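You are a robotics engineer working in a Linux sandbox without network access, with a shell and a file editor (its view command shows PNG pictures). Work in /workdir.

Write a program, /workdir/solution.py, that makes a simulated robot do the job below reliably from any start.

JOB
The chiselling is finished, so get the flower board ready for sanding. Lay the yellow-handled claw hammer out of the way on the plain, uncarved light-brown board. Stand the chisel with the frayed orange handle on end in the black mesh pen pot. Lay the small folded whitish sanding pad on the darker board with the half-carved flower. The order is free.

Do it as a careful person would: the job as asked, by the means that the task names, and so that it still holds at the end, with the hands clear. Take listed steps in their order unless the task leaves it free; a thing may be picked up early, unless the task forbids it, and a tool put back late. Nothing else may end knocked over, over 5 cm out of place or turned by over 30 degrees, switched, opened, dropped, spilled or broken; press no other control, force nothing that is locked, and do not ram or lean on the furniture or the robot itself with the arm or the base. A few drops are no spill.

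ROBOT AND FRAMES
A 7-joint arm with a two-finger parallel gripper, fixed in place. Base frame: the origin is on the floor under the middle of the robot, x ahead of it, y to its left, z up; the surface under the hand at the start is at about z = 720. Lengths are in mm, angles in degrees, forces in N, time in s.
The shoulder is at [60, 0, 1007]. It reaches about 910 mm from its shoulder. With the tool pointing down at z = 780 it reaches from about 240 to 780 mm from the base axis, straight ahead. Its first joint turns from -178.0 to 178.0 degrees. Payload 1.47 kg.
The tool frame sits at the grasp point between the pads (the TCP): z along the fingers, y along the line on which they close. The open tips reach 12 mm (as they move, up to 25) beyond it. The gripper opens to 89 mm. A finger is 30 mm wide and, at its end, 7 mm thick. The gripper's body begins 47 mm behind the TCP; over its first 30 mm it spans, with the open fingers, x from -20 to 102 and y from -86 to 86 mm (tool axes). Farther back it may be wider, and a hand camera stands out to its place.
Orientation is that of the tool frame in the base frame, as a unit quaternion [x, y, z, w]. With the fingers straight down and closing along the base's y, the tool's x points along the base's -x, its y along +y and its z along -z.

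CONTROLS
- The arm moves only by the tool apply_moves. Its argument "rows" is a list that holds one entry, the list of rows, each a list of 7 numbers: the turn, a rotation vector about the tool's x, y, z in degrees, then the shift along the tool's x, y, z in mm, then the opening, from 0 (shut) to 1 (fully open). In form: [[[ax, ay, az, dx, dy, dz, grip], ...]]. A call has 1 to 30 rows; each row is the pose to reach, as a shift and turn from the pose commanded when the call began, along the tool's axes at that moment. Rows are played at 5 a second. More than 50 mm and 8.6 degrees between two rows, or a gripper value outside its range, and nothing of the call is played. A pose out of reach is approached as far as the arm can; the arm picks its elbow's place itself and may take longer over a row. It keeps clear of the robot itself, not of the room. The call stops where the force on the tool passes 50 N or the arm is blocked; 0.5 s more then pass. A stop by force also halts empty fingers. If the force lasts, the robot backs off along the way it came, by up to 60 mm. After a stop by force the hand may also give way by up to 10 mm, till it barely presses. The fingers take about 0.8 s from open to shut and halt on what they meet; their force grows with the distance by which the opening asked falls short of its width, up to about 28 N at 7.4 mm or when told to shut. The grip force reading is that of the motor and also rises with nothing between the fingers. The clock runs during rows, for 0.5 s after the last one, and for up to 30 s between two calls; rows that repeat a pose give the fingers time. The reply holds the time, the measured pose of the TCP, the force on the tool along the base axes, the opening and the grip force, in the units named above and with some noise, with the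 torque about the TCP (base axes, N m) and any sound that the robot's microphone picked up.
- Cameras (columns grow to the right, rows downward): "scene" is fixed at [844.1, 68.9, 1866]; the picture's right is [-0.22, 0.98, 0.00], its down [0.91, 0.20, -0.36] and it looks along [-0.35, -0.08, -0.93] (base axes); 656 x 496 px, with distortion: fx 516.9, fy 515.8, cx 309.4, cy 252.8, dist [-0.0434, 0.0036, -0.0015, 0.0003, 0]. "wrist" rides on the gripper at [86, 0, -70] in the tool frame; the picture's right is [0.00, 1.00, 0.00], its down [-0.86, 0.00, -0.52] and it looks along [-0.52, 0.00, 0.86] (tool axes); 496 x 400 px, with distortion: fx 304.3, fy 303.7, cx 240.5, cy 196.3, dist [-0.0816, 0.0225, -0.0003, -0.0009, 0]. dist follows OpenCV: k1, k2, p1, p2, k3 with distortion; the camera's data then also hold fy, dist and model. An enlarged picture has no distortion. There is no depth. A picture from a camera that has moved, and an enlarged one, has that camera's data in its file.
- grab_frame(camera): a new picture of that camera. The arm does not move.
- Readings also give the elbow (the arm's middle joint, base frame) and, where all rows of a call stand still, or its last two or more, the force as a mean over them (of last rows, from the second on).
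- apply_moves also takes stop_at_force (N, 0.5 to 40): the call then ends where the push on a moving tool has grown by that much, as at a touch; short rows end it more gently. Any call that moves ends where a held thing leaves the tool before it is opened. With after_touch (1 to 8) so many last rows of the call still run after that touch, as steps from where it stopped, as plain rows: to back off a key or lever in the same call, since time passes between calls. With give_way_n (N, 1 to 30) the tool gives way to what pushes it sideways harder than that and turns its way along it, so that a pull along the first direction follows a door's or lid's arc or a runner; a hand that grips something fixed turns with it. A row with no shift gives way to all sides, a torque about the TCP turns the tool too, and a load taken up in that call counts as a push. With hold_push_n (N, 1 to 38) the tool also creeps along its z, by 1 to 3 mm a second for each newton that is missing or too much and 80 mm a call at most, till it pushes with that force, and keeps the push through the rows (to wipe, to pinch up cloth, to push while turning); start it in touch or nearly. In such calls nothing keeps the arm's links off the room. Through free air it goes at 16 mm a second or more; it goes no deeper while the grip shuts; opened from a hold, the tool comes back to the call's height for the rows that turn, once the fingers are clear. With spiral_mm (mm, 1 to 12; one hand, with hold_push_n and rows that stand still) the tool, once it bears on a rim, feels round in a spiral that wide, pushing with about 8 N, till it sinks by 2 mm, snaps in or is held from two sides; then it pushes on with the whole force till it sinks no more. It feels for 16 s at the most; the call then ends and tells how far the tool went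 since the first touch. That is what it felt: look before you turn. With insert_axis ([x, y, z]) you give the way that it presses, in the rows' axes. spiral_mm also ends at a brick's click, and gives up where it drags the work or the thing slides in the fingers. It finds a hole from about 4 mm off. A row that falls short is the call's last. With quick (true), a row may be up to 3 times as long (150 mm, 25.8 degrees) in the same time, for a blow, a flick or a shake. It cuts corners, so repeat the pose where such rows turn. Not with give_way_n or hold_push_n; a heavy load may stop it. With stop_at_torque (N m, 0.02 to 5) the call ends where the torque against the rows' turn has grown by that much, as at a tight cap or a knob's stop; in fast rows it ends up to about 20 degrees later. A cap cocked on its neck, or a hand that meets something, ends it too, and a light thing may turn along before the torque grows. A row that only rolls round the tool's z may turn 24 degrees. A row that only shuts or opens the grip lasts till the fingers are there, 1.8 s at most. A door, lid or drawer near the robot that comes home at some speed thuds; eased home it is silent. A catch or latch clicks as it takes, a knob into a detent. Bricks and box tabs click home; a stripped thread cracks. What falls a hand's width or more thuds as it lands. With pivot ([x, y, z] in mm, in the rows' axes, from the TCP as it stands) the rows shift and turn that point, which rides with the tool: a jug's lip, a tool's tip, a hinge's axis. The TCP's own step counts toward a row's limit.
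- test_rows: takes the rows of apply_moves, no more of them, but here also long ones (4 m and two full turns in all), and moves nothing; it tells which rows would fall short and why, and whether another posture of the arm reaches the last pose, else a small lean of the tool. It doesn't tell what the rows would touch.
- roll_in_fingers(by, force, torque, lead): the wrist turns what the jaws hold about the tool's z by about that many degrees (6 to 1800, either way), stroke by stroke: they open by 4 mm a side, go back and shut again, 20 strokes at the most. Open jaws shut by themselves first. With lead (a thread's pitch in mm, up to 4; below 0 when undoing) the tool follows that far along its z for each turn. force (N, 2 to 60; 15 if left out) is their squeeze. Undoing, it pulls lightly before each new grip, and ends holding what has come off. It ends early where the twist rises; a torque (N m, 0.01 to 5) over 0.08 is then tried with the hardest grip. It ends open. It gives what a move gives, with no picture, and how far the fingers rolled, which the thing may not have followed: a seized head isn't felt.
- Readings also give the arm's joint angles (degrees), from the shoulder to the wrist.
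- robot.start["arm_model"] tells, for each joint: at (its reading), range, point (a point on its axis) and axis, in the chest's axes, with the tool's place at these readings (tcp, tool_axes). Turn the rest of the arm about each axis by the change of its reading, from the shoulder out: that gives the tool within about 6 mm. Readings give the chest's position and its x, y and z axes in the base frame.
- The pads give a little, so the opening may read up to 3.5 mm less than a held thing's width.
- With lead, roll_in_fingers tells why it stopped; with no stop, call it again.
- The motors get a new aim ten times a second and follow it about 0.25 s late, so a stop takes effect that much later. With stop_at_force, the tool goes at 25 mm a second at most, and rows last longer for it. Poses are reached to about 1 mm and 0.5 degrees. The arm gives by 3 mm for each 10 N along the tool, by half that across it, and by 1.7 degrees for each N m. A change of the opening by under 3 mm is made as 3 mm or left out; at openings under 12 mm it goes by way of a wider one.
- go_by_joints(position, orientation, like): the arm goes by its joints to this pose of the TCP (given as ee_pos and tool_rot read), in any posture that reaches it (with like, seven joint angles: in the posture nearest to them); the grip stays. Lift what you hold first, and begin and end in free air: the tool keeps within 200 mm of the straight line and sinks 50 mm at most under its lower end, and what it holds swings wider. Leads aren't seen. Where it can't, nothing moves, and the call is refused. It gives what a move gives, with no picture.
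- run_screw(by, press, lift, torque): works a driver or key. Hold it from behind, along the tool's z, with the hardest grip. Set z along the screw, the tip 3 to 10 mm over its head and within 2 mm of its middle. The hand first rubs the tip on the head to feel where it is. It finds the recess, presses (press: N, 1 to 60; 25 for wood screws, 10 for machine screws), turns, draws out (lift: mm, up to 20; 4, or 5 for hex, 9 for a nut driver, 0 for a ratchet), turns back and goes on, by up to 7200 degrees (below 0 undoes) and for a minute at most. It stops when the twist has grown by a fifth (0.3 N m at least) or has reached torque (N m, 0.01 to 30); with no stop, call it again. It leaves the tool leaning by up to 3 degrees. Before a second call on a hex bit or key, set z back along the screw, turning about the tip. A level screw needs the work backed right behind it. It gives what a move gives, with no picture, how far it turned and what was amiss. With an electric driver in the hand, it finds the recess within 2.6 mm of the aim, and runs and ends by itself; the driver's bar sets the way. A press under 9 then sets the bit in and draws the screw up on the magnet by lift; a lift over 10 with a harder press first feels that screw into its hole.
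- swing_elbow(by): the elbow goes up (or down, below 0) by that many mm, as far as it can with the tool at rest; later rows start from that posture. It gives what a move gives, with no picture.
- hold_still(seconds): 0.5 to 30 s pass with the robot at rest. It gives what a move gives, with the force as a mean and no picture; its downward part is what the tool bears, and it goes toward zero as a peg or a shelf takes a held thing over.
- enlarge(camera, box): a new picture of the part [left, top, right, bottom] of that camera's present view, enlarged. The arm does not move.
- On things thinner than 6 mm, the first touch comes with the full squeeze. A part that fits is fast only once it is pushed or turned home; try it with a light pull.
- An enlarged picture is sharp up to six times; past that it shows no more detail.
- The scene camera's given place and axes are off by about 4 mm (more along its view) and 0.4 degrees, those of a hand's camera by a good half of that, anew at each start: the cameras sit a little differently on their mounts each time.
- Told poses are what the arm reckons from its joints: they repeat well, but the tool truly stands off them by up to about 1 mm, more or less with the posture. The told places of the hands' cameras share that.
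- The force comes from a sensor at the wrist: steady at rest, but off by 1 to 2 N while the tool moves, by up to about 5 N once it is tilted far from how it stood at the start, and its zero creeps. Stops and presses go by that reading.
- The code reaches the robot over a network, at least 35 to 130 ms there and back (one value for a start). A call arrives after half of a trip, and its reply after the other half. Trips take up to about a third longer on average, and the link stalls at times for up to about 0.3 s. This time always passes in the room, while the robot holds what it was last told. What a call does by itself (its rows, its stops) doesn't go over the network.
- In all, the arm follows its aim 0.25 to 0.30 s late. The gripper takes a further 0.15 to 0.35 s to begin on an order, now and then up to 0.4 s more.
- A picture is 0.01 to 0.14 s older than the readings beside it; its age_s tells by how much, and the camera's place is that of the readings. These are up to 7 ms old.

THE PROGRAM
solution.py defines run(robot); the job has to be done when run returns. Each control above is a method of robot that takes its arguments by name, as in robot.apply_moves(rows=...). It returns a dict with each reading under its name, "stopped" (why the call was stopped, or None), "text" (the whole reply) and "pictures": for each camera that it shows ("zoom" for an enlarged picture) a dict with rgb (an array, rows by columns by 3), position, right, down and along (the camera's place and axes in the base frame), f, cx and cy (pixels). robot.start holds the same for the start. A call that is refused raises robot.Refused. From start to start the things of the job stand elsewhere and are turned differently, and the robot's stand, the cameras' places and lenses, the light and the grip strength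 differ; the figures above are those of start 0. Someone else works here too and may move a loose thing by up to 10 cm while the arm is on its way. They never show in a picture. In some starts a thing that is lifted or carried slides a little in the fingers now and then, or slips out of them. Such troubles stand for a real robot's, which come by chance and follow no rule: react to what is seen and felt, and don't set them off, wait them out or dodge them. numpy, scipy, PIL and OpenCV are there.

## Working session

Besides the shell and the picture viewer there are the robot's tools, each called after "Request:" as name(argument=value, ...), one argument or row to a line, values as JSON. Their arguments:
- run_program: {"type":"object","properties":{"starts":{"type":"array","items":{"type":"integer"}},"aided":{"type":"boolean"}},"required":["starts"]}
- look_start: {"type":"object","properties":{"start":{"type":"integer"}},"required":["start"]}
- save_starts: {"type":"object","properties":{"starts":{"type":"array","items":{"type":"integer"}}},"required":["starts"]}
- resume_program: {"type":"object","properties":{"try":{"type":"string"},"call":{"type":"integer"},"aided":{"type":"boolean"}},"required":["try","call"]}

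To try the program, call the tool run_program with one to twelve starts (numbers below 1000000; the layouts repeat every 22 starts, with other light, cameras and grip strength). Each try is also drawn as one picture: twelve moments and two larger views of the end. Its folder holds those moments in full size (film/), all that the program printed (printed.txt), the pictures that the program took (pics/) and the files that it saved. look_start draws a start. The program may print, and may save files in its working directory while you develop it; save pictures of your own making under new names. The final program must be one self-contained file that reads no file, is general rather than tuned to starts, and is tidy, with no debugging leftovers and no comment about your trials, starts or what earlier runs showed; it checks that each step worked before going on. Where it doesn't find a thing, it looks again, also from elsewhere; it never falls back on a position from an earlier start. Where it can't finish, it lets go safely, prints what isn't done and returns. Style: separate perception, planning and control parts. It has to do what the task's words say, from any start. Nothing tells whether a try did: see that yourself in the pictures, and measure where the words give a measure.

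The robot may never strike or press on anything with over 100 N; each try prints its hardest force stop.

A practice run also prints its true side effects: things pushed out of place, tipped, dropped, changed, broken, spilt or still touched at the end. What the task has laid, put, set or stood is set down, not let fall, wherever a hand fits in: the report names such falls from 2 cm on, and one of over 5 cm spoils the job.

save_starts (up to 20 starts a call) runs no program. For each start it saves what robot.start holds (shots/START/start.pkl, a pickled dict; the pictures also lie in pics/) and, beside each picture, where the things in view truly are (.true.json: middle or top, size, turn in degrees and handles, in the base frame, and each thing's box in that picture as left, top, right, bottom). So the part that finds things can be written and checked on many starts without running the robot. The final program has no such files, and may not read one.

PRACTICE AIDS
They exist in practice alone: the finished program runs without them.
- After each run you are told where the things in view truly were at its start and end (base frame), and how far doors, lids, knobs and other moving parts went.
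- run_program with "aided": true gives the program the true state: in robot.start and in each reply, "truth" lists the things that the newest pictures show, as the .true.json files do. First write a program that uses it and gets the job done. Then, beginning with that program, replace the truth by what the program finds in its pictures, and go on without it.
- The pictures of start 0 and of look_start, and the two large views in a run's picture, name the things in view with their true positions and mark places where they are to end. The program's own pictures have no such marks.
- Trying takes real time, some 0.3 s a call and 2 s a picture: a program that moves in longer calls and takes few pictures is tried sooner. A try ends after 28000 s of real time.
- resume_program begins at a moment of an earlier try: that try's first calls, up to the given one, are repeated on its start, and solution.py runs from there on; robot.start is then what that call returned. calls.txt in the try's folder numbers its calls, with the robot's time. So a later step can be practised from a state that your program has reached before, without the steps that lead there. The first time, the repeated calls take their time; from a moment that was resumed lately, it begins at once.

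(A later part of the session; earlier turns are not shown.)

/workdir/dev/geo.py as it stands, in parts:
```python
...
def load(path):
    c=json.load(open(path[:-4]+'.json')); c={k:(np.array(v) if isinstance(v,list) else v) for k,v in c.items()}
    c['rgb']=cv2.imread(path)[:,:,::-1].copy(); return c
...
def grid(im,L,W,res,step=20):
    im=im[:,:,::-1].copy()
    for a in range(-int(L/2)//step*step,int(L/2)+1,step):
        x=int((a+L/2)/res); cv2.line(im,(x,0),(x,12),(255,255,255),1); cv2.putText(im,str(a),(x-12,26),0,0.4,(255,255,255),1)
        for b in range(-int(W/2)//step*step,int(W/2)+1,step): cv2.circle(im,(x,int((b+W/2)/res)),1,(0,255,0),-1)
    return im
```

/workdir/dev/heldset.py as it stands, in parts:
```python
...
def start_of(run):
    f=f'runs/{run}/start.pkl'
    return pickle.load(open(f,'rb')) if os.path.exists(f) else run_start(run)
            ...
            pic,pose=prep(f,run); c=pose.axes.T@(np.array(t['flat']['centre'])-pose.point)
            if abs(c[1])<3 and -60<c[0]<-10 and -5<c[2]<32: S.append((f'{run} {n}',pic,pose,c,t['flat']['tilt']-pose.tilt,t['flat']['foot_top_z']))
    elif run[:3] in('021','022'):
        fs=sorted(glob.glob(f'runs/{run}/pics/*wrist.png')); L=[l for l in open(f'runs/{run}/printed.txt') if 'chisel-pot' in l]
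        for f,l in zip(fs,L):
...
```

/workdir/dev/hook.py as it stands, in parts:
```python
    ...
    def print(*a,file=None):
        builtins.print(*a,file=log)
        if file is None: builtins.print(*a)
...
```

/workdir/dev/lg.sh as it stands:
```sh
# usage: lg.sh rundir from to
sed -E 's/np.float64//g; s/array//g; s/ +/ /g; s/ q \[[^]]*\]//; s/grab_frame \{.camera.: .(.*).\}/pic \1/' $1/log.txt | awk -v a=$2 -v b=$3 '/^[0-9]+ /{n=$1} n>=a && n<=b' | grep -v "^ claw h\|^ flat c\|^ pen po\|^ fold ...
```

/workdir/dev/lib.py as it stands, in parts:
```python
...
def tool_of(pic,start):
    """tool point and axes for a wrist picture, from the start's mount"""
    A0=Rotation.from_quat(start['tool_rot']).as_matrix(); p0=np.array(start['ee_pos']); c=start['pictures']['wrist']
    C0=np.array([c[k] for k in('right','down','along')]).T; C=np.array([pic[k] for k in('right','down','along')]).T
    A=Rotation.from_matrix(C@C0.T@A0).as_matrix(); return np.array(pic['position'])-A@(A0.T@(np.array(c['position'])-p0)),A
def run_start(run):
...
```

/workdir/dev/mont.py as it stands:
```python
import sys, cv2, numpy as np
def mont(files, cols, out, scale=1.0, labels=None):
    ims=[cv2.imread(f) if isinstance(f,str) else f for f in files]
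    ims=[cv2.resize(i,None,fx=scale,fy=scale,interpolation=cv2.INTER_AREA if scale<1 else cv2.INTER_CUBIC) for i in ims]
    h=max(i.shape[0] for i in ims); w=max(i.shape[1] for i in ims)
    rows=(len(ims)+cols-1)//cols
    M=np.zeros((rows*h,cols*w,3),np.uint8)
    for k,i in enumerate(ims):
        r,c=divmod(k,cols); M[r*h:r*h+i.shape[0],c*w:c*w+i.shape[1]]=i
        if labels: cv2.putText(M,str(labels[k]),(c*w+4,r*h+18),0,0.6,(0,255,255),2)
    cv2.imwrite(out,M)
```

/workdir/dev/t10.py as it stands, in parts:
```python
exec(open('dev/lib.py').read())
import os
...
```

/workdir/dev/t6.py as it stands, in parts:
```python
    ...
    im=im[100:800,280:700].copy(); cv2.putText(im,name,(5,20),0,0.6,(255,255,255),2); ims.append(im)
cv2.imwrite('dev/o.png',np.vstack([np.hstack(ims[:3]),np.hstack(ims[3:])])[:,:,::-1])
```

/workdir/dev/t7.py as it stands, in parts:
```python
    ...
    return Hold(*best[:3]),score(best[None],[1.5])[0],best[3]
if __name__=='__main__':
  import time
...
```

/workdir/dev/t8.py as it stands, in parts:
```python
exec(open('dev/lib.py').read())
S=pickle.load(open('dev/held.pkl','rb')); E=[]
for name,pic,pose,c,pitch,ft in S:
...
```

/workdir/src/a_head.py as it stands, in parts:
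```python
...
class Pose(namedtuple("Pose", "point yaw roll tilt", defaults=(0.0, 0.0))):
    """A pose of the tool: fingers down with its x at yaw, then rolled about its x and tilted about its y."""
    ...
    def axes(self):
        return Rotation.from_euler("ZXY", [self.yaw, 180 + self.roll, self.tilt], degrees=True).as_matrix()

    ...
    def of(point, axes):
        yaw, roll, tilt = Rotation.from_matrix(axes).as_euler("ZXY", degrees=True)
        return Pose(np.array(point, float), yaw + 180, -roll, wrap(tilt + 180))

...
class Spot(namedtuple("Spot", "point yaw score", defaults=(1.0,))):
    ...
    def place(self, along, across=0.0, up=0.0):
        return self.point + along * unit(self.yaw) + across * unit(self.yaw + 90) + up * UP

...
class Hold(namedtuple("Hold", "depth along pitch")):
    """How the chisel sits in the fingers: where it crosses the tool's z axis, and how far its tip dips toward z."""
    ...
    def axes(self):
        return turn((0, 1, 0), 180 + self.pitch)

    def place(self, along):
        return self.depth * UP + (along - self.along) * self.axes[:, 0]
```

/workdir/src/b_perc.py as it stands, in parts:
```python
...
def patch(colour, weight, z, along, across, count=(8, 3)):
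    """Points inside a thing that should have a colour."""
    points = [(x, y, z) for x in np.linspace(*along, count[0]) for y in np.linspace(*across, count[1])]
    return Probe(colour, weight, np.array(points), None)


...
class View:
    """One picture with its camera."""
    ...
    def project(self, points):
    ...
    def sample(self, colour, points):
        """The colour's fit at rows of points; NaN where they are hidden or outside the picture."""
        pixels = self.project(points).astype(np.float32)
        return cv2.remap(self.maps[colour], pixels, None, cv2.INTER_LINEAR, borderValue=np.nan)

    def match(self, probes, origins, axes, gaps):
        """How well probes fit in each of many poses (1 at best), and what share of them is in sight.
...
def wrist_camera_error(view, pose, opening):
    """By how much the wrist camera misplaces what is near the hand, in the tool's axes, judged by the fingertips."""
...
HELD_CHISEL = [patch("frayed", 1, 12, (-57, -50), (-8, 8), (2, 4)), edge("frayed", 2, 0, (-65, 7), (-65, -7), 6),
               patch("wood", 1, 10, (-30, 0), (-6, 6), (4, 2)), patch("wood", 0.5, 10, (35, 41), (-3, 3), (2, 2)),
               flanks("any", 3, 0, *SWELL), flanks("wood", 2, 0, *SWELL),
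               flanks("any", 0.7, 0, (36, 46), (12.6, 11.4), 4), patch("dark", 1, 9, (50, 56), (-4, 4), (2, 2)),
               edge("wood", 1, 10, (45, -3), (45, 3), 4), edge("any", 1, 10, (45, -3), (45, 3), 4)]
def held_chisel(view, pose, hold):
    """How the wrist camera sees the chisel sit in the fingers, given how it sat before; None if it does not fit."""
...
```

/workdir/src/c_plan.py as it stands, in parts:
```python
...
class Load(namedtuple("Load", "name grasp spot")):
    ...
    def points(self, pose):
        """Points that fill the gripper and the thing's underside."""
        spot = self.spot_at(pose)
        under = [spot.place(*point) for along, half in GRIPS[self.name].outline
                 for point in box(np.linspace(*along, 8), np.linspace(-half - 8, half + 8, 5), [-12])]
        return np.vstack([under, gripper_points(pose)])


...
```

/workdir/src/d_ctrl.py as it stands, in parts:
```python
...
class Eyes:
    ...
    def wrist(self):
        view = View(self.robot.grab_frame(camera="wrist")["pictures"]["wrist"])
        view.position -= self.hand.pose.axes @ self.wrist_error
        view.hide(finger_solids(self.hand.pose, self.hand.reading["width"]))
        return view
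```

Request:
run_program(
  starts=[51,52,53,54],
)

```text
start 51: the program ran to its end; ended at 181 s after 86 calls; force stops 0; side effects: none; picture: runs/026_start51/film.png
truly, at the start (base frame, mm): claw hammer middle [570.0, 557.0, 734.0], turned 147.0 degrees; practice blank middle [337.0, 669.0, 729.0], turned -135.0 degrees; flat chisel with the frayed handle middle [744.0, 213.0, 734.0], turned 145.0 degrees; pen pot middle [264.0, 380.0, 769.0], turned 117.0 degrees; folded sanding pad middle [677.0, 296.0, 724.0]; half-carved flower board middle [468.0, 194.0, 729.0], turned 138.0 degrees; wood chip middle [39.0, 541.0, 721.0], turned -60.0 degrees; wood chip middle [124.0, 612.0, 721.0], turned -116.0 degrees
truly, at the end (base frame, mm): claw hammer middle [344.0, 686.0, 751.0], turned 135.0 degrees; practice blank middle [337.0, 669.0, 729.0], turned -135.0 degrees; flat chisel with the frayed handle middle [248.0, 382.0, 815.0], turned 145.0 degrees; pen pot middle [234.0, 395.0, 769.0], turned 117.0 degrees; folded sanding pad middle [459.0, 203.0, 742.0]; half-carved flower board middle [468.0, 194.0, 729.0], turned 138.0 degrees
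pad: it slipped out of the fingers
done

start 52: the program ran to its end; ended at 156 s after 72 calls; force stops 0; side effects: none; picture: runs/026_start52/film.png
truly, at the start (base frame, mm): claw hammer middle [499.0, 557.0, 734.0], turned 147.0 degrees; practice blank middle [289.0, 680.0, 729.0], turned -135.0 degrees; flat chisel with the frayed handle middle [673.0, 213.0, 734.0], turned 145.0 degrees; pen pot middle [181.0, 495.0, 769.0], turned 28.0 degrees; folded sanding pad middle [606.0, 296.0, 724.0]; half-carved flower board middle [328.0, 258.0, 729.0], turned -44.0 degrees; wood chip middle [-32.0, 541.0, 721.0], turned -60.0 degrees
truly, at the end (base frame, mm): claw hammer middle [299.0, 697.0, 751.0], turned 135.0 degrees; practice blank middle [289.0, 680.0, 729.0], turned -135.0 degrees; flat chisel with the frayed handle middle [142.0, 504.0, 830.0], turned -23.0 degrees; pen pot middle [167.0, 495.0, 769.0], turned 22.0 degrees; folded sanding pad middle [315.0, 275.0, 742.0]; half-carved flower board middle [328.0, 258.0, 729.0], turned -44.0 degrees
truly, parts that move: right bench drawer slides from 0 (shut) to 300 (open) mm: 0 at the start, 0 to 0 on the way, 0 at the end
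done

start 53: the program ran to its end; ended at 160 s after 73 calls; force stops 0; side effects: none; picture: runs/026_start53/film.png
truly, at the start (base frame, mm): claw hammer middle [534.0, 592.0, 734.0], turned 147.0 degrees; practice blank middle [301.0, 704.0, 729.0], turned -135.0 degrees; flat chisel with the frayed handle middle [709.0, 250.0, 734.0], turned 146.0 degrees; pen pot middle [119.0, 473.0, 769.0], turned -73.0 degrees; folded sanding pad middle [642.0, 332.0, 724.0]; half-carved flower board middle [367.0, 305.0, 729.0], turned -62.0 degrees; wood chip middle [4.0, 576.0, 721.0], turned -60.0 degrees; wood chip middle [88.0, 647.0, 721.0], turned -116.0 degrees
truly, at the end (base frame, mm): claw hammer middle [309.0, 721.0, 751.0], turned 135.0 degrees; practice blank middle [301.0, 704.0, 729.0], turned -135.0 degrees; flat chisel with the frayed handle middle [125.0, 466.0, 815.0], turned 165.0 degrees; pen pot middle [106.0, 473.0, 769.0], turned -74.0 degrees; folded sanding pad middle [355.0, 325.0, 742.0]; half-carved flower board middle [367.0, 305.0, 729.0], turned -62.0 degrees
done

start 54: the program ran to its end; ended at 147 s after 72 calls; force stops 0; side effects: none; picture: runs/026_start54/film.png
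truly, at the start (base frame, mm): claw hammer middle [570.0, 557.0, 734.0], turned 147.0 degrees; practice blank middle [374.0, 633.0, 729.0], turned -139.0 degrees; flat chisel with the frayed handle middle [744.0, 213.0, 734.0], turned 145.0 degrees; pen pot middle [255.0, 418.0, 769.0], turned 114.0 degrees; folded sanding pad middle [677.0, 296.0, 724.0]; half-carved flower board middle [533.0, 235.0, 729.0], turned 135.0 degrees; wood chip middle [39.0, 541.0, 721.0], turned -60.0 degrees; wood chip middle [124.0, 612.0, 721.0], turned -116.0 degrees; pencil middle [67.0, 718.0, 724.0], turned 138.0 degrees
truly, at the end (base frame, mm): claw hammer middle [381.0, 651.0, 752.0], turned 131.0 degrees; practice blank middle [374.0, 633.0, 729.0], turned -139.0 degrees; flat chisel with the frayed handle middle [217.0, 440.0, 830.0], turned -37.0 degrees; pen pot middle [240.0, 424.0, 769.0], turned 116.0 degrees; folded sanding pad middle [526.0, 245.0, 742.0]; half-carved flower board middle [533.0, 235.0, 729.0], turned 135.0 degrees
done
```

```bash
cd /workdir; bash dev/lg.sh runs/026_start51 28 62; bash dev/lg.sh runs/026_start53 33 52
```

```text
28 apply 12 5 t 61.6 [769.7, 191.6, 750.7] o -35 5 5 F [0.3, -0.1, 0.2] T [0.02, 0.06, 0.01] w 47.2 0.0 
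29 apply 3 t 63.4 [770.3, 191.7, 751.1] o -35 5 5 F [0.2, -0.2, 0.3] T [0.02, 0.05, 0.0] w 29.5 28.1 
30 pic wrist
 held_chisel (([15.6, 8.4, -2. ]), ([19. , 5.3, -9.3]))
31 apply 8 t 65.8 [769.7, 192.0, 800.8] o -35 5 5 F [0.4, -0.2, -1.0] T [0.03, 0.05, 0.01] w 29.5 28.1 
32 apply 27 t 71.8 [562.1, 134.5, 806.5] o 90 0 0 F [0.4, -0.4, -0.8] T [0.06, 0.08, 0.0] w 29.5 28.2 
33 apply 15 t 75.4 [443.7, 282.1, 930.5] o 109 -0 50 F [1.0, -0.7, -1.0] T [0.0, 0.13, 0.1] w 29.5 27.5 
34 pic wrist
 held_chisel (([15.6, 8.4, -2. ]), ([15.4, 6.4, -3.4]))
 find ('pot', (([259.9, 380.6, 721. ]), 0.0, 0.77))
35 apply 13 t 78.9 [322.9, 348.4, 986.0] o 152 0 88 F [0.2, -0.2, -0.7] T [-0.05, -0.05, -0.01] w 29.5 27.3 
36 apply 5 t 80.4 [256.5, 382.1, 986.6] o 152 0 89 F [0.8, -0.3, -0.7] T [-0.05, -0.05, 0.01] w 29.5 27.9 
37 apply 20 4 t 85.0 [257.2, 382.9, 889.5] o 152 -0 89 F [0.2, 0.1, -0.6] T [-0.06, -0.07, 0.02] w 29.5 28.4 
38 pic wrist
 shows_mesh True
 held_chisel (([15.4, 6.4, -3.4]), ([13.4, 12.4, -6.5]))
39 apply 6 4 t 87.0 [254.4, 383.4, 871.5] o 152 0 92 F [0.2, -0.1, -0.5] T [-0.07, -0.09, -0.01] w 29.5 27.5 
40 apply 24 2 t 89.7 [254.7, 383.0, 864.5] o 152 0 92 F [0.4, -0.2, 0.8] T [-0.06, -0.03, 0.0] w 29.5 27.3 stopped in row 10: the force on the tool changed by as much as 
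41 apply 2 t 90.7 [255.0, 382.9, 866.4] o 152 -0 92 F [0.2, -0.3, -0.6] T [-0.07, -0.07, -0.04] w 29.5 28.1 
42 apply 10 5 t 93.3 [237.7, 391.7, 867.2] o 152 -0 92 F [0.5, -0.4, -0.9] T [-0.05, -0.04, -0.02] w 29.5 28.3 
43 apply 7 2 t 94.8 [237.8, 391.8, 864.5] o 152 0 92 F [0.4, -0.4, 0.7] T [-0.06, -0.04, -0.03] w 29.5 28.1 stopped in row 5: the force on the tool changed by as much as 
44 apply 3 t 96.9 [237.8, 391.8, 864.5] o 152 0 92 F [0.6, -0.5, 0.4] T [-0.07, -0.05, -0.03] w 35.6 0.0 
45 apply 5 t 99.5 [238.0, 391.6, 864.4] o 152 -0 92 F [0.6, -0.4, 0.3] T [-0.06, -0.05, -0.02] w 88.8 0.2 
46 apply 5 5 t 101.1 [237.5, 391.1, 840.1] o 152 -0 92 F [0.5, -0.4, 0.4] T [-0.05, -0.05, -0.03] w 88.8 0.1 
47 apply 18 t 105.4 [362.3, 326.3, 840.4] o 152 -0 92 F [0.2, -0.1, 0.3] T [-0.05, -0.03, -0.01] w 88.8 0.2 
48 pic wrist
 standing_chisel (([14., -6., 1.]), 5, 0.83)
49 apply 9 t 107.9 [362.5, 326.4, 1060.5] o 152 -0 92 F [0.4, -0.2, 0.4] T [-0.06, -0.05, -0.01] w 88.8 0.0 
50 go_by t 112.3 [164.2, -385.8, 1060.0] o -75 0 -0 F [-0.1, -0.3, 0.2] T [0.05, -0.01, 0.01] w 88.8 0.1 
51 pic scene
 find ('hammer', (([326.9, 663.6, 721. ]), 45.5, 0.94))
 find ('chisel', None)
 find ('pad', (([688.4, 286.8, 721. ]), 142.5, 0.98))
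 find ('pot', (([233.3, 396.1, 721. ]), 0.0, 0.81))
 find ('plain board', (([336. , 669.5, 721. ]), 45.5, 0.83))
 find ('flower board', (([472.5, 191.5, 721. ]), 136.9, 1.0))
 standing_chisel (([-19., -11., 1.]), 21, 0.9)
52 go_by t 119.3 [533.1, 215.3, 1059.8] o -38 0 -0 F [0.3, 0.0, -0.3] T [0.0, 0.05, 0.01] w 88.8 0.2 
53 apply 9 t 122.5 [665.0, 276.8, 870.6] o -37 -0 -0 F [0.0, 0.2, 0.3] T [-0.03, -0.01, 0.01] w 46.8 0.0 
54 pic wrist
 find ('pad', (([687.3, 287.2, 721. ]), 142.1, 0.97))
55 apply 3 t 123.9 [679.1, 282.9, 794.8] o -38 -0 0 F [-0.2, 0.3, 0.3] T [-0.04, -0.04, 0.0] w 46.8 0.1 
56 pic wrist
 find ('pad', (([687.8, 286.9, 721. ]), 141.9, 0.98))
57 apply 2 t 125.2 [688.2, 287.1, 784.0] o -38 0 0 F [0.3, -0.3, 0.3] T [0.04, 0.05, 0.01] w 46.8 0.1 
58 apply 12 5 t 128.2 [687.2, 286.8, 750.4] o -38 -0 -0 F [0.1, -0.2, 0.1] T [0.02, 0.02, 0.01] w 46.8 0.1 
59 apply 3 t 130.9 [687.2, 286.5, 750.9] o -38 -0 -0 F [0.5, -0.9, 3.5] T [0.11, 0.02, 0.0] w 25.2 10.0 
60 apply 8 t 131.9 [687.3, 286.5, 766.9] o -38 -0 -0 F [-0.1, -0.3, 0.1] T [0.05, -0.01, 0.0] w 26.0 0.3 stopped in row 4: the held thing left the tool; the commanded pos
pad: it slipped out of the fingers
61 apply 1 t 132.9 [687.5, 286.6, 766.6] o -38 -0 -1 F [-0.2, 0.3, 0.2] T [-0.04, -0.03, 0.01] w 37.9 0.0 
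62 apply 9 t 135.3 [687.6, 286.2, 836.9] o -38 -0 -0 F [0.1, -0.2, 0.2] T [0.04, 0.01, 0.0] w 37.9 0.0 
33 apply 16 t 78.0 [495.5, 282.7, 805.4] o 108 -0 0 F [0.4, 0.4, -1.0] T [-0.04, 0.07, 0.0] w 29.6 27.4 
34 apply 18 t 82.2 [321.9, 448.1, 930.8] o 130 0 50 F [1.8, 0.2, 0.3] T [-0.13, 0.08, 0.16] w 29.6 27.5 
35 pic wrist
 held_chisel (([13.1, 8.8, 3. ]), ([13.4, 6. , 0.6]))
 find ('pot', (([116.1, 473.2, 721. ]), 0.0, 0.76))
36 apply 12 t 85.4 [185.1, 465.8, 987.2] o 173 -0 85 F [0.5, -0.9, 1.1] T [-0.01, -0.28, -0.11] w 29.6 28.0 
37 apply 5 t 87.0 [109.8, 473.8, 987.8] o 173 -0 85 F [0.7, -0.6, 0.9] T [-0.02, -0.28, -0.08] w 29.6 27.5 
38 apply 20 4 t 92.4 [110.3, 473.7, 890.7] o 173 -0 85 F [0.4, -0.5, 0.9] T [-0.03, -0.28, -0.06] w 29.6 27.9 
39 pic wrist
 shows_mesh True
 held_chisel (([13.4, 6. , 0.6]), ([12.8, 6. , 0.5]))
40 apply 4 4 t 94.0 [109.9, 474.4, 879.7] o 174 0 85 F [0.5, -0.4, 0.9] T [-0.03, -0.29, -0.05] w 29.6 27.7 
41 apply 25 2 t 97.6 [109.4, 474.4, 867.4] o 173 1 85 F [0.7, -0.3, 2.6] T [-0.02, -0.3, -0.04] w 29.6 27.7 stopped in row 15: the force on the tool changed by as much as
42 apply 2 t 98.6 [109.5, 474.3, 869.5] o 173 1 85 F [0.4, -0.4, 0.9] T [-0.03, -0.28, -0.06] w 29.6 27.5 
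43 apply 10 5 t 101.2 [90.7, 476.5, 869.1] o 173 1 85 F [1.1, -0.5, 0.7] T [-0.02, -0.24, -0.06] w 29.6 28.1 
44 apply 7 2 t 102.7 [90.8, 476.2, 867.3] o 173 1 85 F [0.7, -0.3, 2.0] T [-0.01, -0.23, -0.04] w 29.6 27.7 stopped in row 5: the force on the tool changed by as much as 
45 apply 3 t 104.9 [90.8, 476.2, 867.3] o 173 1 85 F [0.6, -0.4, 1.8] T [-0.03, -0.24, -0.04] w 36.3 0.2 
46 apply 5 t 107.7 [91.0, 476.0, 867.7] o 173 0 85 F [0.6, -0.3, 1.8] T [-0.02, -0.25, -0.04] w 88.4 0.0 
47 apply 5 5 t 109.3 [90.4, 476.2, 843.6] o 173 0 85 F [0.9, -0.4, 1.6] T [-0.02, -0.23, -0.03] w 88.4 0.1 
48 apply 18 t 113.5 [230.1, 459.5, 843.4] o 173 0 85 F [0.2, -0.3, 1.9] T [-0.03, -0.26, -0.04] w 88.4 0.1 
49 pic wrist
 standing_chisel (([-36., 5., 1.]), 30, 0.99)
50 apply 9 t 116.0 [230.1, 459.1, 1060.1] o 173 0 85 F [0.7, -0.3, 1.6] T [-0.02, -0.22, -0.03] w 88.4 0.1 
51 go_by t 119.2 [162.7, -386.3, 1060.7] o -75 0 0 F [0.4, 0.2, -0.5] T [-0.03, 0.06, 0.0] w 88.4 0.0 
52 pic scene
 find ('hammer', (([287.7, 696.6, 721. ]), 45.6, 0.93))
 find ('chisel', None)
 find ('pad', (([654.2, 322.6, 721. ]), 142.5, 0.97))
 find ('pot', (([108.1, 477.2, 721. ]), 0.0, 0.81))
 find ('plain board', (([301., 706., 721.]), 44.8, 0.78))
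 find ('flower board', (([366. , 307.5, 721. ]), 115.8, 1.0))
 standing_chisel (([-33., 4., 1.]), 30, 0.93)
```

View /workdir/runs/026_start51/film.png

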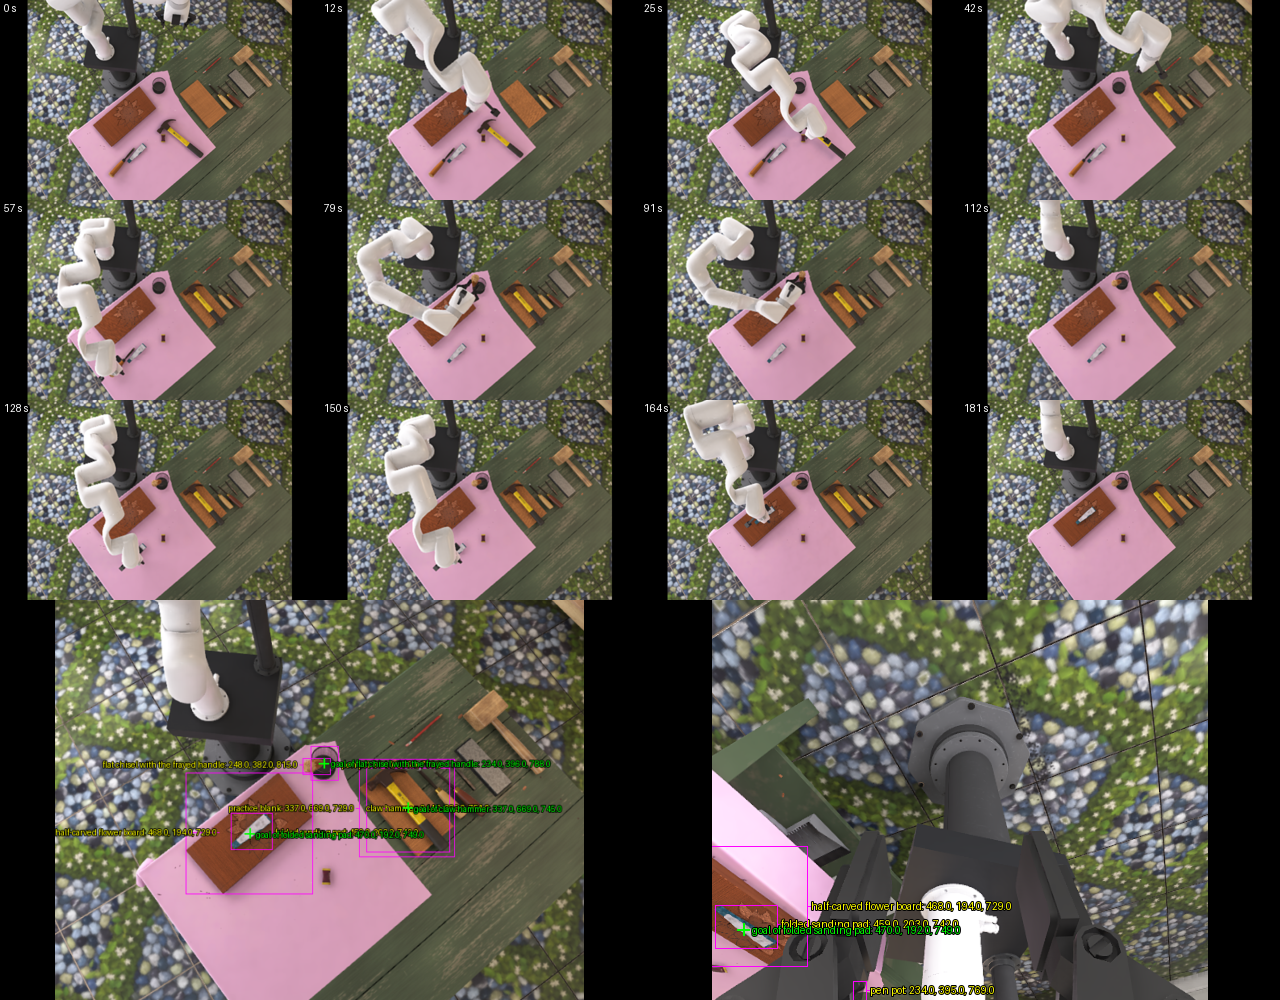

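```bash
cd /workdir; cat > dev/ov.py <<'E'
# overlay of held fits: ov.py run...
exec(open('dev/lib.py').read())
def wrist_pics(run):
    st=pickle.load(open(f'runs/{run}/start.pkl','rb'))
    err=wrist_camera_error(View(st['pictures']['wrist']),Pose.of(st['ee_pos'],Rotation.from_quat(st['tool_rot']).as_matrix()),st['width'])
    fs=[f for f in sorted(glob.glob(f'runs/{run}/pics/*wrist.png')) if not f.split('/')[-1].startswith('000')]
    L=open(f'runs/{run}/log.txt').read().split('\n'); idx=[i for i,l in enumerate(L) if "grab_frame {'camera': 'wrist'}" in l]
    for f,i in zip(fs,idx):
        j=i+1
        while j<len(L) and not re.match(r'\d+ ',L[j]): j+=1
        pic=load(f); p,A=tool_of(pic,st); pic['position']=np.array(pic['position'])-A@err
        yield int(L[i].split()[0]),pic,Pose.of(p,A),L[i+1:j],err
if __name__=='__main__':
  rows=[]
  for run in sys.argv[1:]:
    ims=[]
    for n,pic,pose,lines,err in wrist_pics(run):
        l=[x for x in lines if 'held_chisel' in x]
        if not l: continue
        nums=[float(x) for x in re.findall(r'-?\d+\.\d*',l[0])]; v=View(pic); h=held_chisel(v,pose,Hold(*nums[:3])) or Hold(*nums[:3])
        im=cv2.resize(pic['rgb'],None,fx=2,fy=2,interpolation=cv2.INTER_CUBIC)
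        for p in HELD_CHISEL+[patch('any',1,0,(149,149),(-4,4),(1,3))]:
            P=pose.point+(h.place(0)+p.points@h.axes.T)@pose.axes.T
            for q in v.project(P): cv2.circle(im,tuple(int(x) for x in q*2+0.5),2,(0,255,0) if p.normals is not None else (0,0,255),-1)
        im=im[50:800,280:700].copy(); cv2.putText(im,f'{run[4:]} {n} {np.array(h)}',(5,20),0,0.6,(255,255,255),2); ims.append(im)
    print(run,err); rows.append(np.hstack((ims+[ims[0]*0]*3)[:3] if len(ims)<3 else ims[-3:]))
  cv2.imwrite('dev/o.png',np.vstack(rows)[:,:,::-1])
E
python3 dev/ov.py 026_start51 026_start53
```

```text
026_start51 [ 3.1  0.1 -3.3]
026_start53 [-2.8  1.7  2. ]
```

View /workdir/dev/o.png

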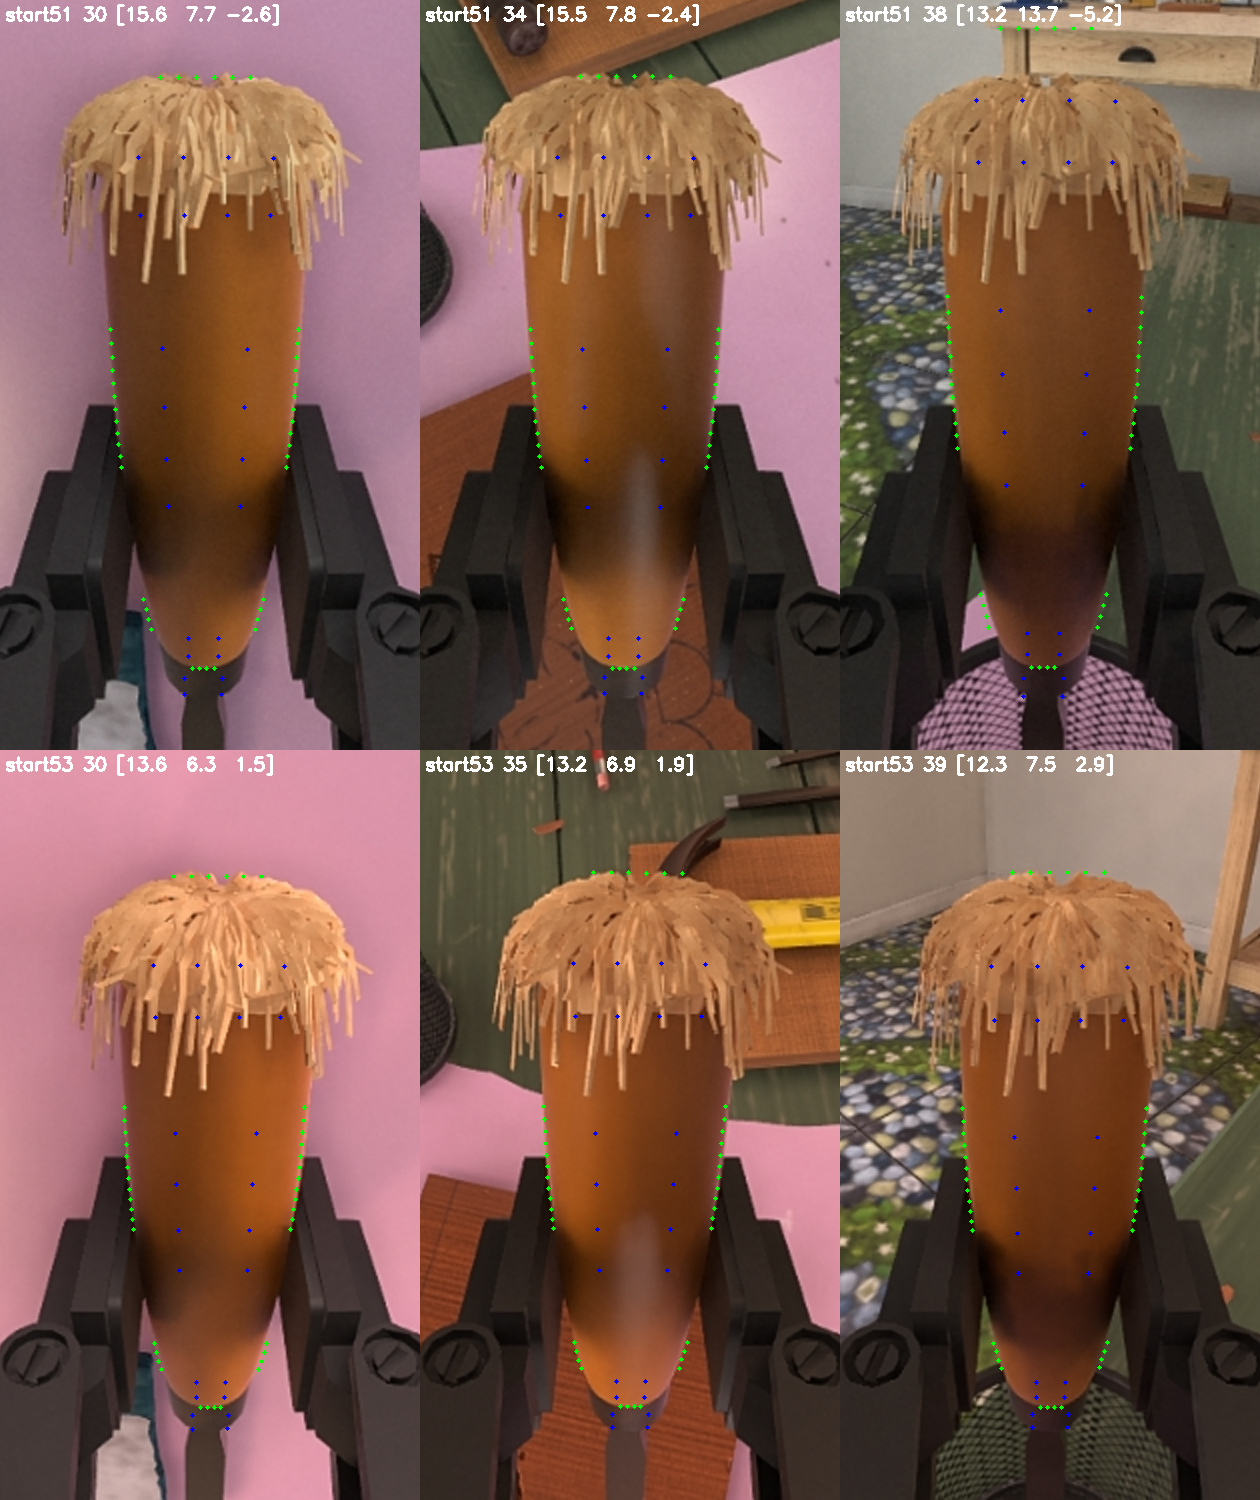

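```bash
cd /workdir; cat > dev/t11.py <<'E'
exec(open('dev/ov.py').read().split("if __name__")[0])
S=[(a,b,Pose(*c),d,e) for a,b,c,d,e,f in pickle.load(open('dev/held.pkl','rb'))]
# unaided pictures, for which only the nominal hold is known
for run in ['026_start51','026_start52','026_start53','026_start54']:
    h0=None
    for n,pic,pose,lines,err in wrist_pics(run):
        l=[x for x in lines if 'held_chisel' in x]
        if l:
            h0=h0 or Hold(*[float(x) for x in re.findall(r'-?\d+\.\d*',l[0])][:3]); S.append((f'{run} {n}',pic,pose,h0.place(43),h0.pitch+100))
pickle.dump([(a,b,tuple(c),d,e) for a,b,c,d,e in S],open('dev/held2.pkl','wb'))
# mean profile of the colour maps along the top line of the handle
import matplotlib; matplotlib.use('Agg'); import matplotlib.pyplot as plt
fig,ax=plt.subplots(3,1,figsize=(14,10))
xs=np.arange(-75,-30,0.25)
for name,pic,pose,c,p in S:
    if abs(p)>13 or 'start4' in name: continue
    if pose.tilt<10: p=3
    h=Hold(c[2]+c[0]*np.tan(np.radians(p)),43+c[0]/np.cos(np.radians(p)),p); v=View(pic)
    P=pose.point+(h.place(0)+np.array([[(x,y,15) for x in xs] for y in np.linspace(-8,8,17)])@h.axes.T)@pose.axes.T
    for a,k in zip(ax,('frayed','orange','wood')): a.plot(xs,v.sample(k,P).mean(0)); a.set_title(k); a.grid(True)
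plt.savefig('dev/o.png',dpi=70)
E
python3 dev/t11.py
```

```text
Traceback (most recent call last):
  File "/workdir/dev/t11.py", line 12, in <module>
    import matplotlib; matplotlib.use('Agg'); import matplotlib.pyplot as plt
    ^^^^^^^^^^^^^^^^^
ModuleNotFoundError: No module named 'matplotlib'
```

View /workdir/dev/o.png

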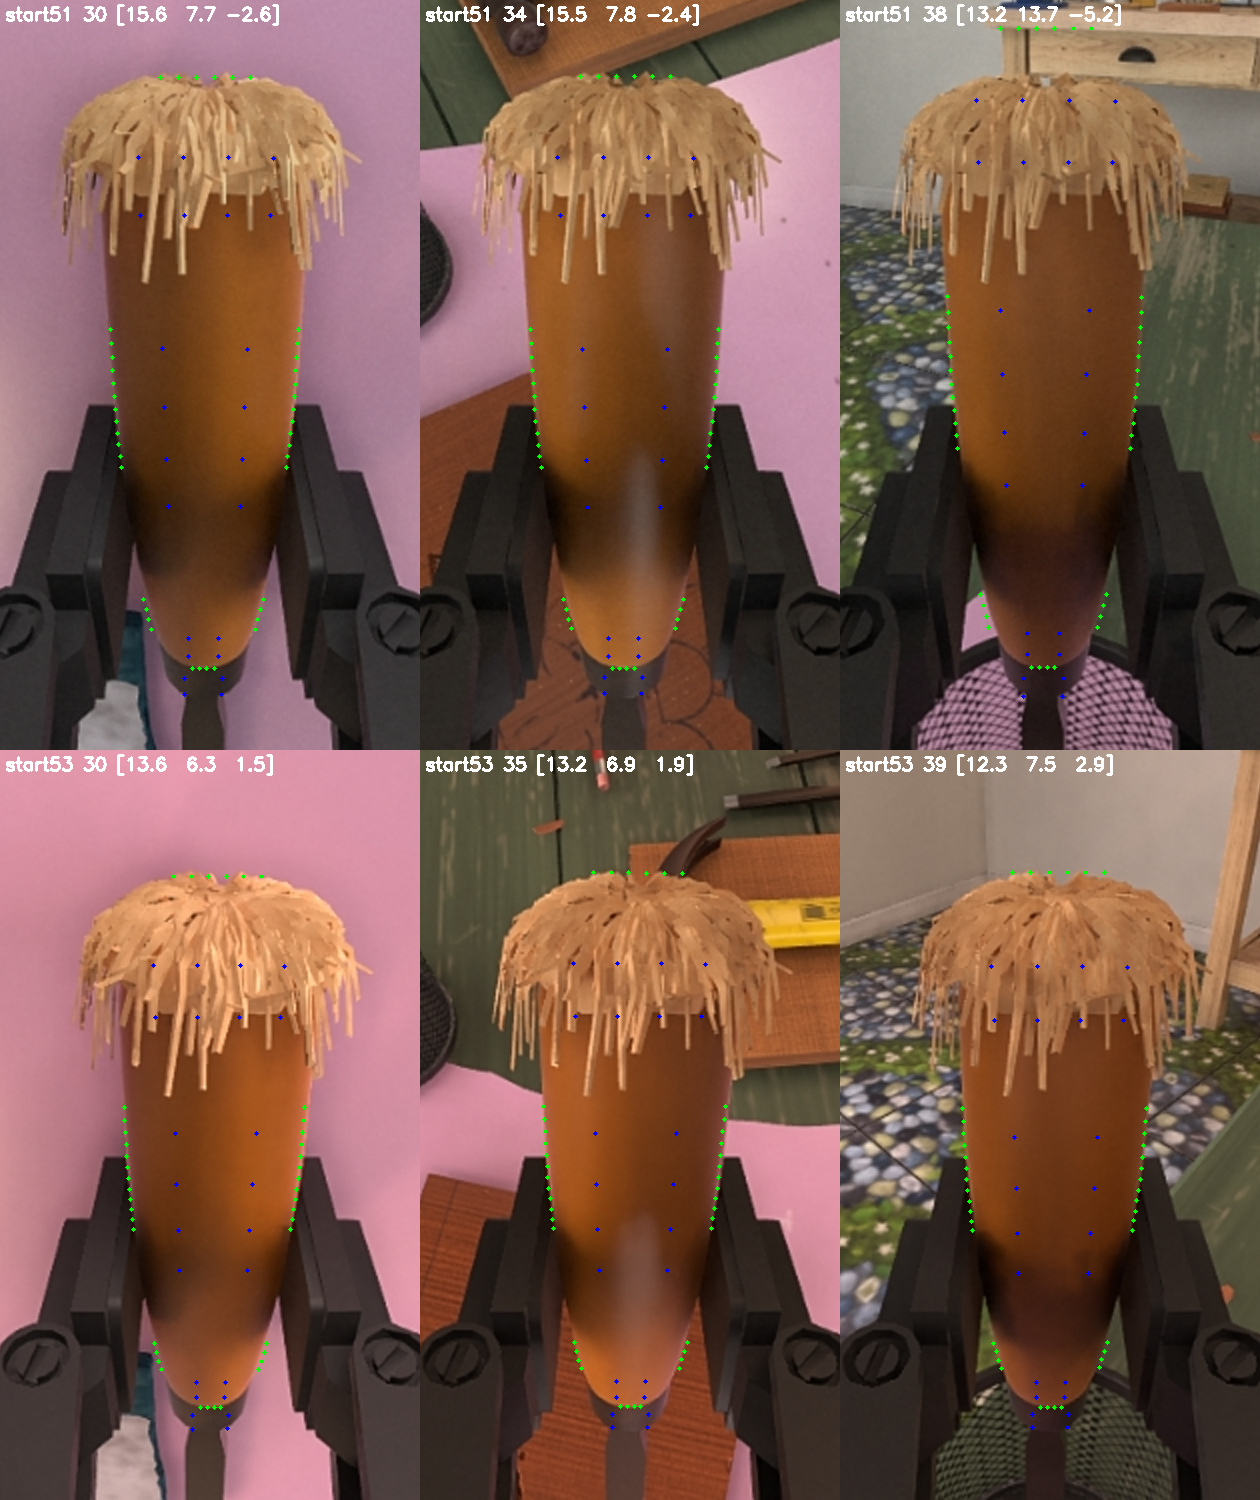

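```bash
cd /workdir; cat > dev/t12.py <<'E'
exec(open('dev/lib.py').read())
S=pickle.load(open('dev/held2.pkl','rb'))
xs=np.arange(-70,-44,1.5); print(xs)
for name,pic,pose,c,p in S[::2]:
    pose=Pose(*pose)
    if p>90 and 'start5' in name and '026' in name: p-=100
    if abs(p)>13 or 'start4' in name: continue
    if pose.tilt<3: p=3
    h=Hold(c[2]+c[0]*np.tan(np.radians(p)),43+c[0]/np.cos(np.radians(p)),p); v=View(pic)
    P=pose.point+(h.place(0)+np.array([[(x,y,15) for x in xs] for y in np.linspace(-8,8,17)])@h.axes.T)@pose.axes.T
    print('%-16s'%name,' '.join('%2d'%x for x in 99*np.nan_to_num(v.sample('frayed',P)).mean(0)))
E
python3 dev/t12.py
```

```text
[-70.  -68.5 -67.  -65.5 -64.  -62.5 -61.  -59.5 -58.  -56.5 -55.  -53.5 -52.  -50.5 -49.  -47.5 -46.  -44.5]
018_start0 34     0 72 98 98 97 97 97 98 89 94 97 96 71 59 41 31 18 17
018_start2 33     0 15 94 98 99 96 99 97 98 99 93 65 66 64 50 43 44 46
021_start0 061    0 78 98 99 96 98 98 98 93 93 97 98 79 61 46 41 27 24
021_start0 091    0 24 99 99 98 98 92 93 93 96 88 73 63 58 49 40 40 30
021_start0 121    0 70 96 93 94 97 98 92 94 97 90 71 64 48 43 37 34 28
021_start0 150    0 38 99 98 97 97 98 92 91 97 97 78 65 49 47 39 38 35
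022_start0 082    0  0 89 90 96 98 96 95 96 97 98 86 71 64 56 44 40 34
022_start0 119   67 96 88 98 96 98 95 96 96 95 93 69 65 58 49 39 35 24
025_start3 30     0  0 95 99 99 99 98 99 98 97 98 92 56 43 37 20 15 18
025_start3 38    98 93 97 98 98 95 98 98 99 99 96 64 61 51 49 37 35 33
025_start5 34     0  0 23 89 99 98 96 97 97 98 99 99 57 48 44 34 19 17
025_start6 30     0  8 99 99 97 99 98 98 97 97 97 93 65 44 29 18 12 15
025_start6 39     0 23 97 98 98 96 98 95 93 96 98 96 72 57 46 43 42 43
026_start51 34   63 51 42 79 98 96 98 99 96 94 98 88 54 50 46 38 39 39
026_start52 30    0  0  0 87 99 98 99 99 99 97 96 99 97 58 51 45 33 15
026_start52 38    0  0  5 99 99 99 99 99 99 99 99 99 97 71 72 60 50 44
026_start53 35   29 16 47 96 97 94 98 95 97 95 97 99 98 54 48 36 32 11
026_start54 30    0  0  0  0 81 99 99 99 99 96 98 97 98 59 43 34 23 22
026_start54 38   46 46 46 43 96 99 99 99 99 99 98 99 97 57 45 38 25 22
```

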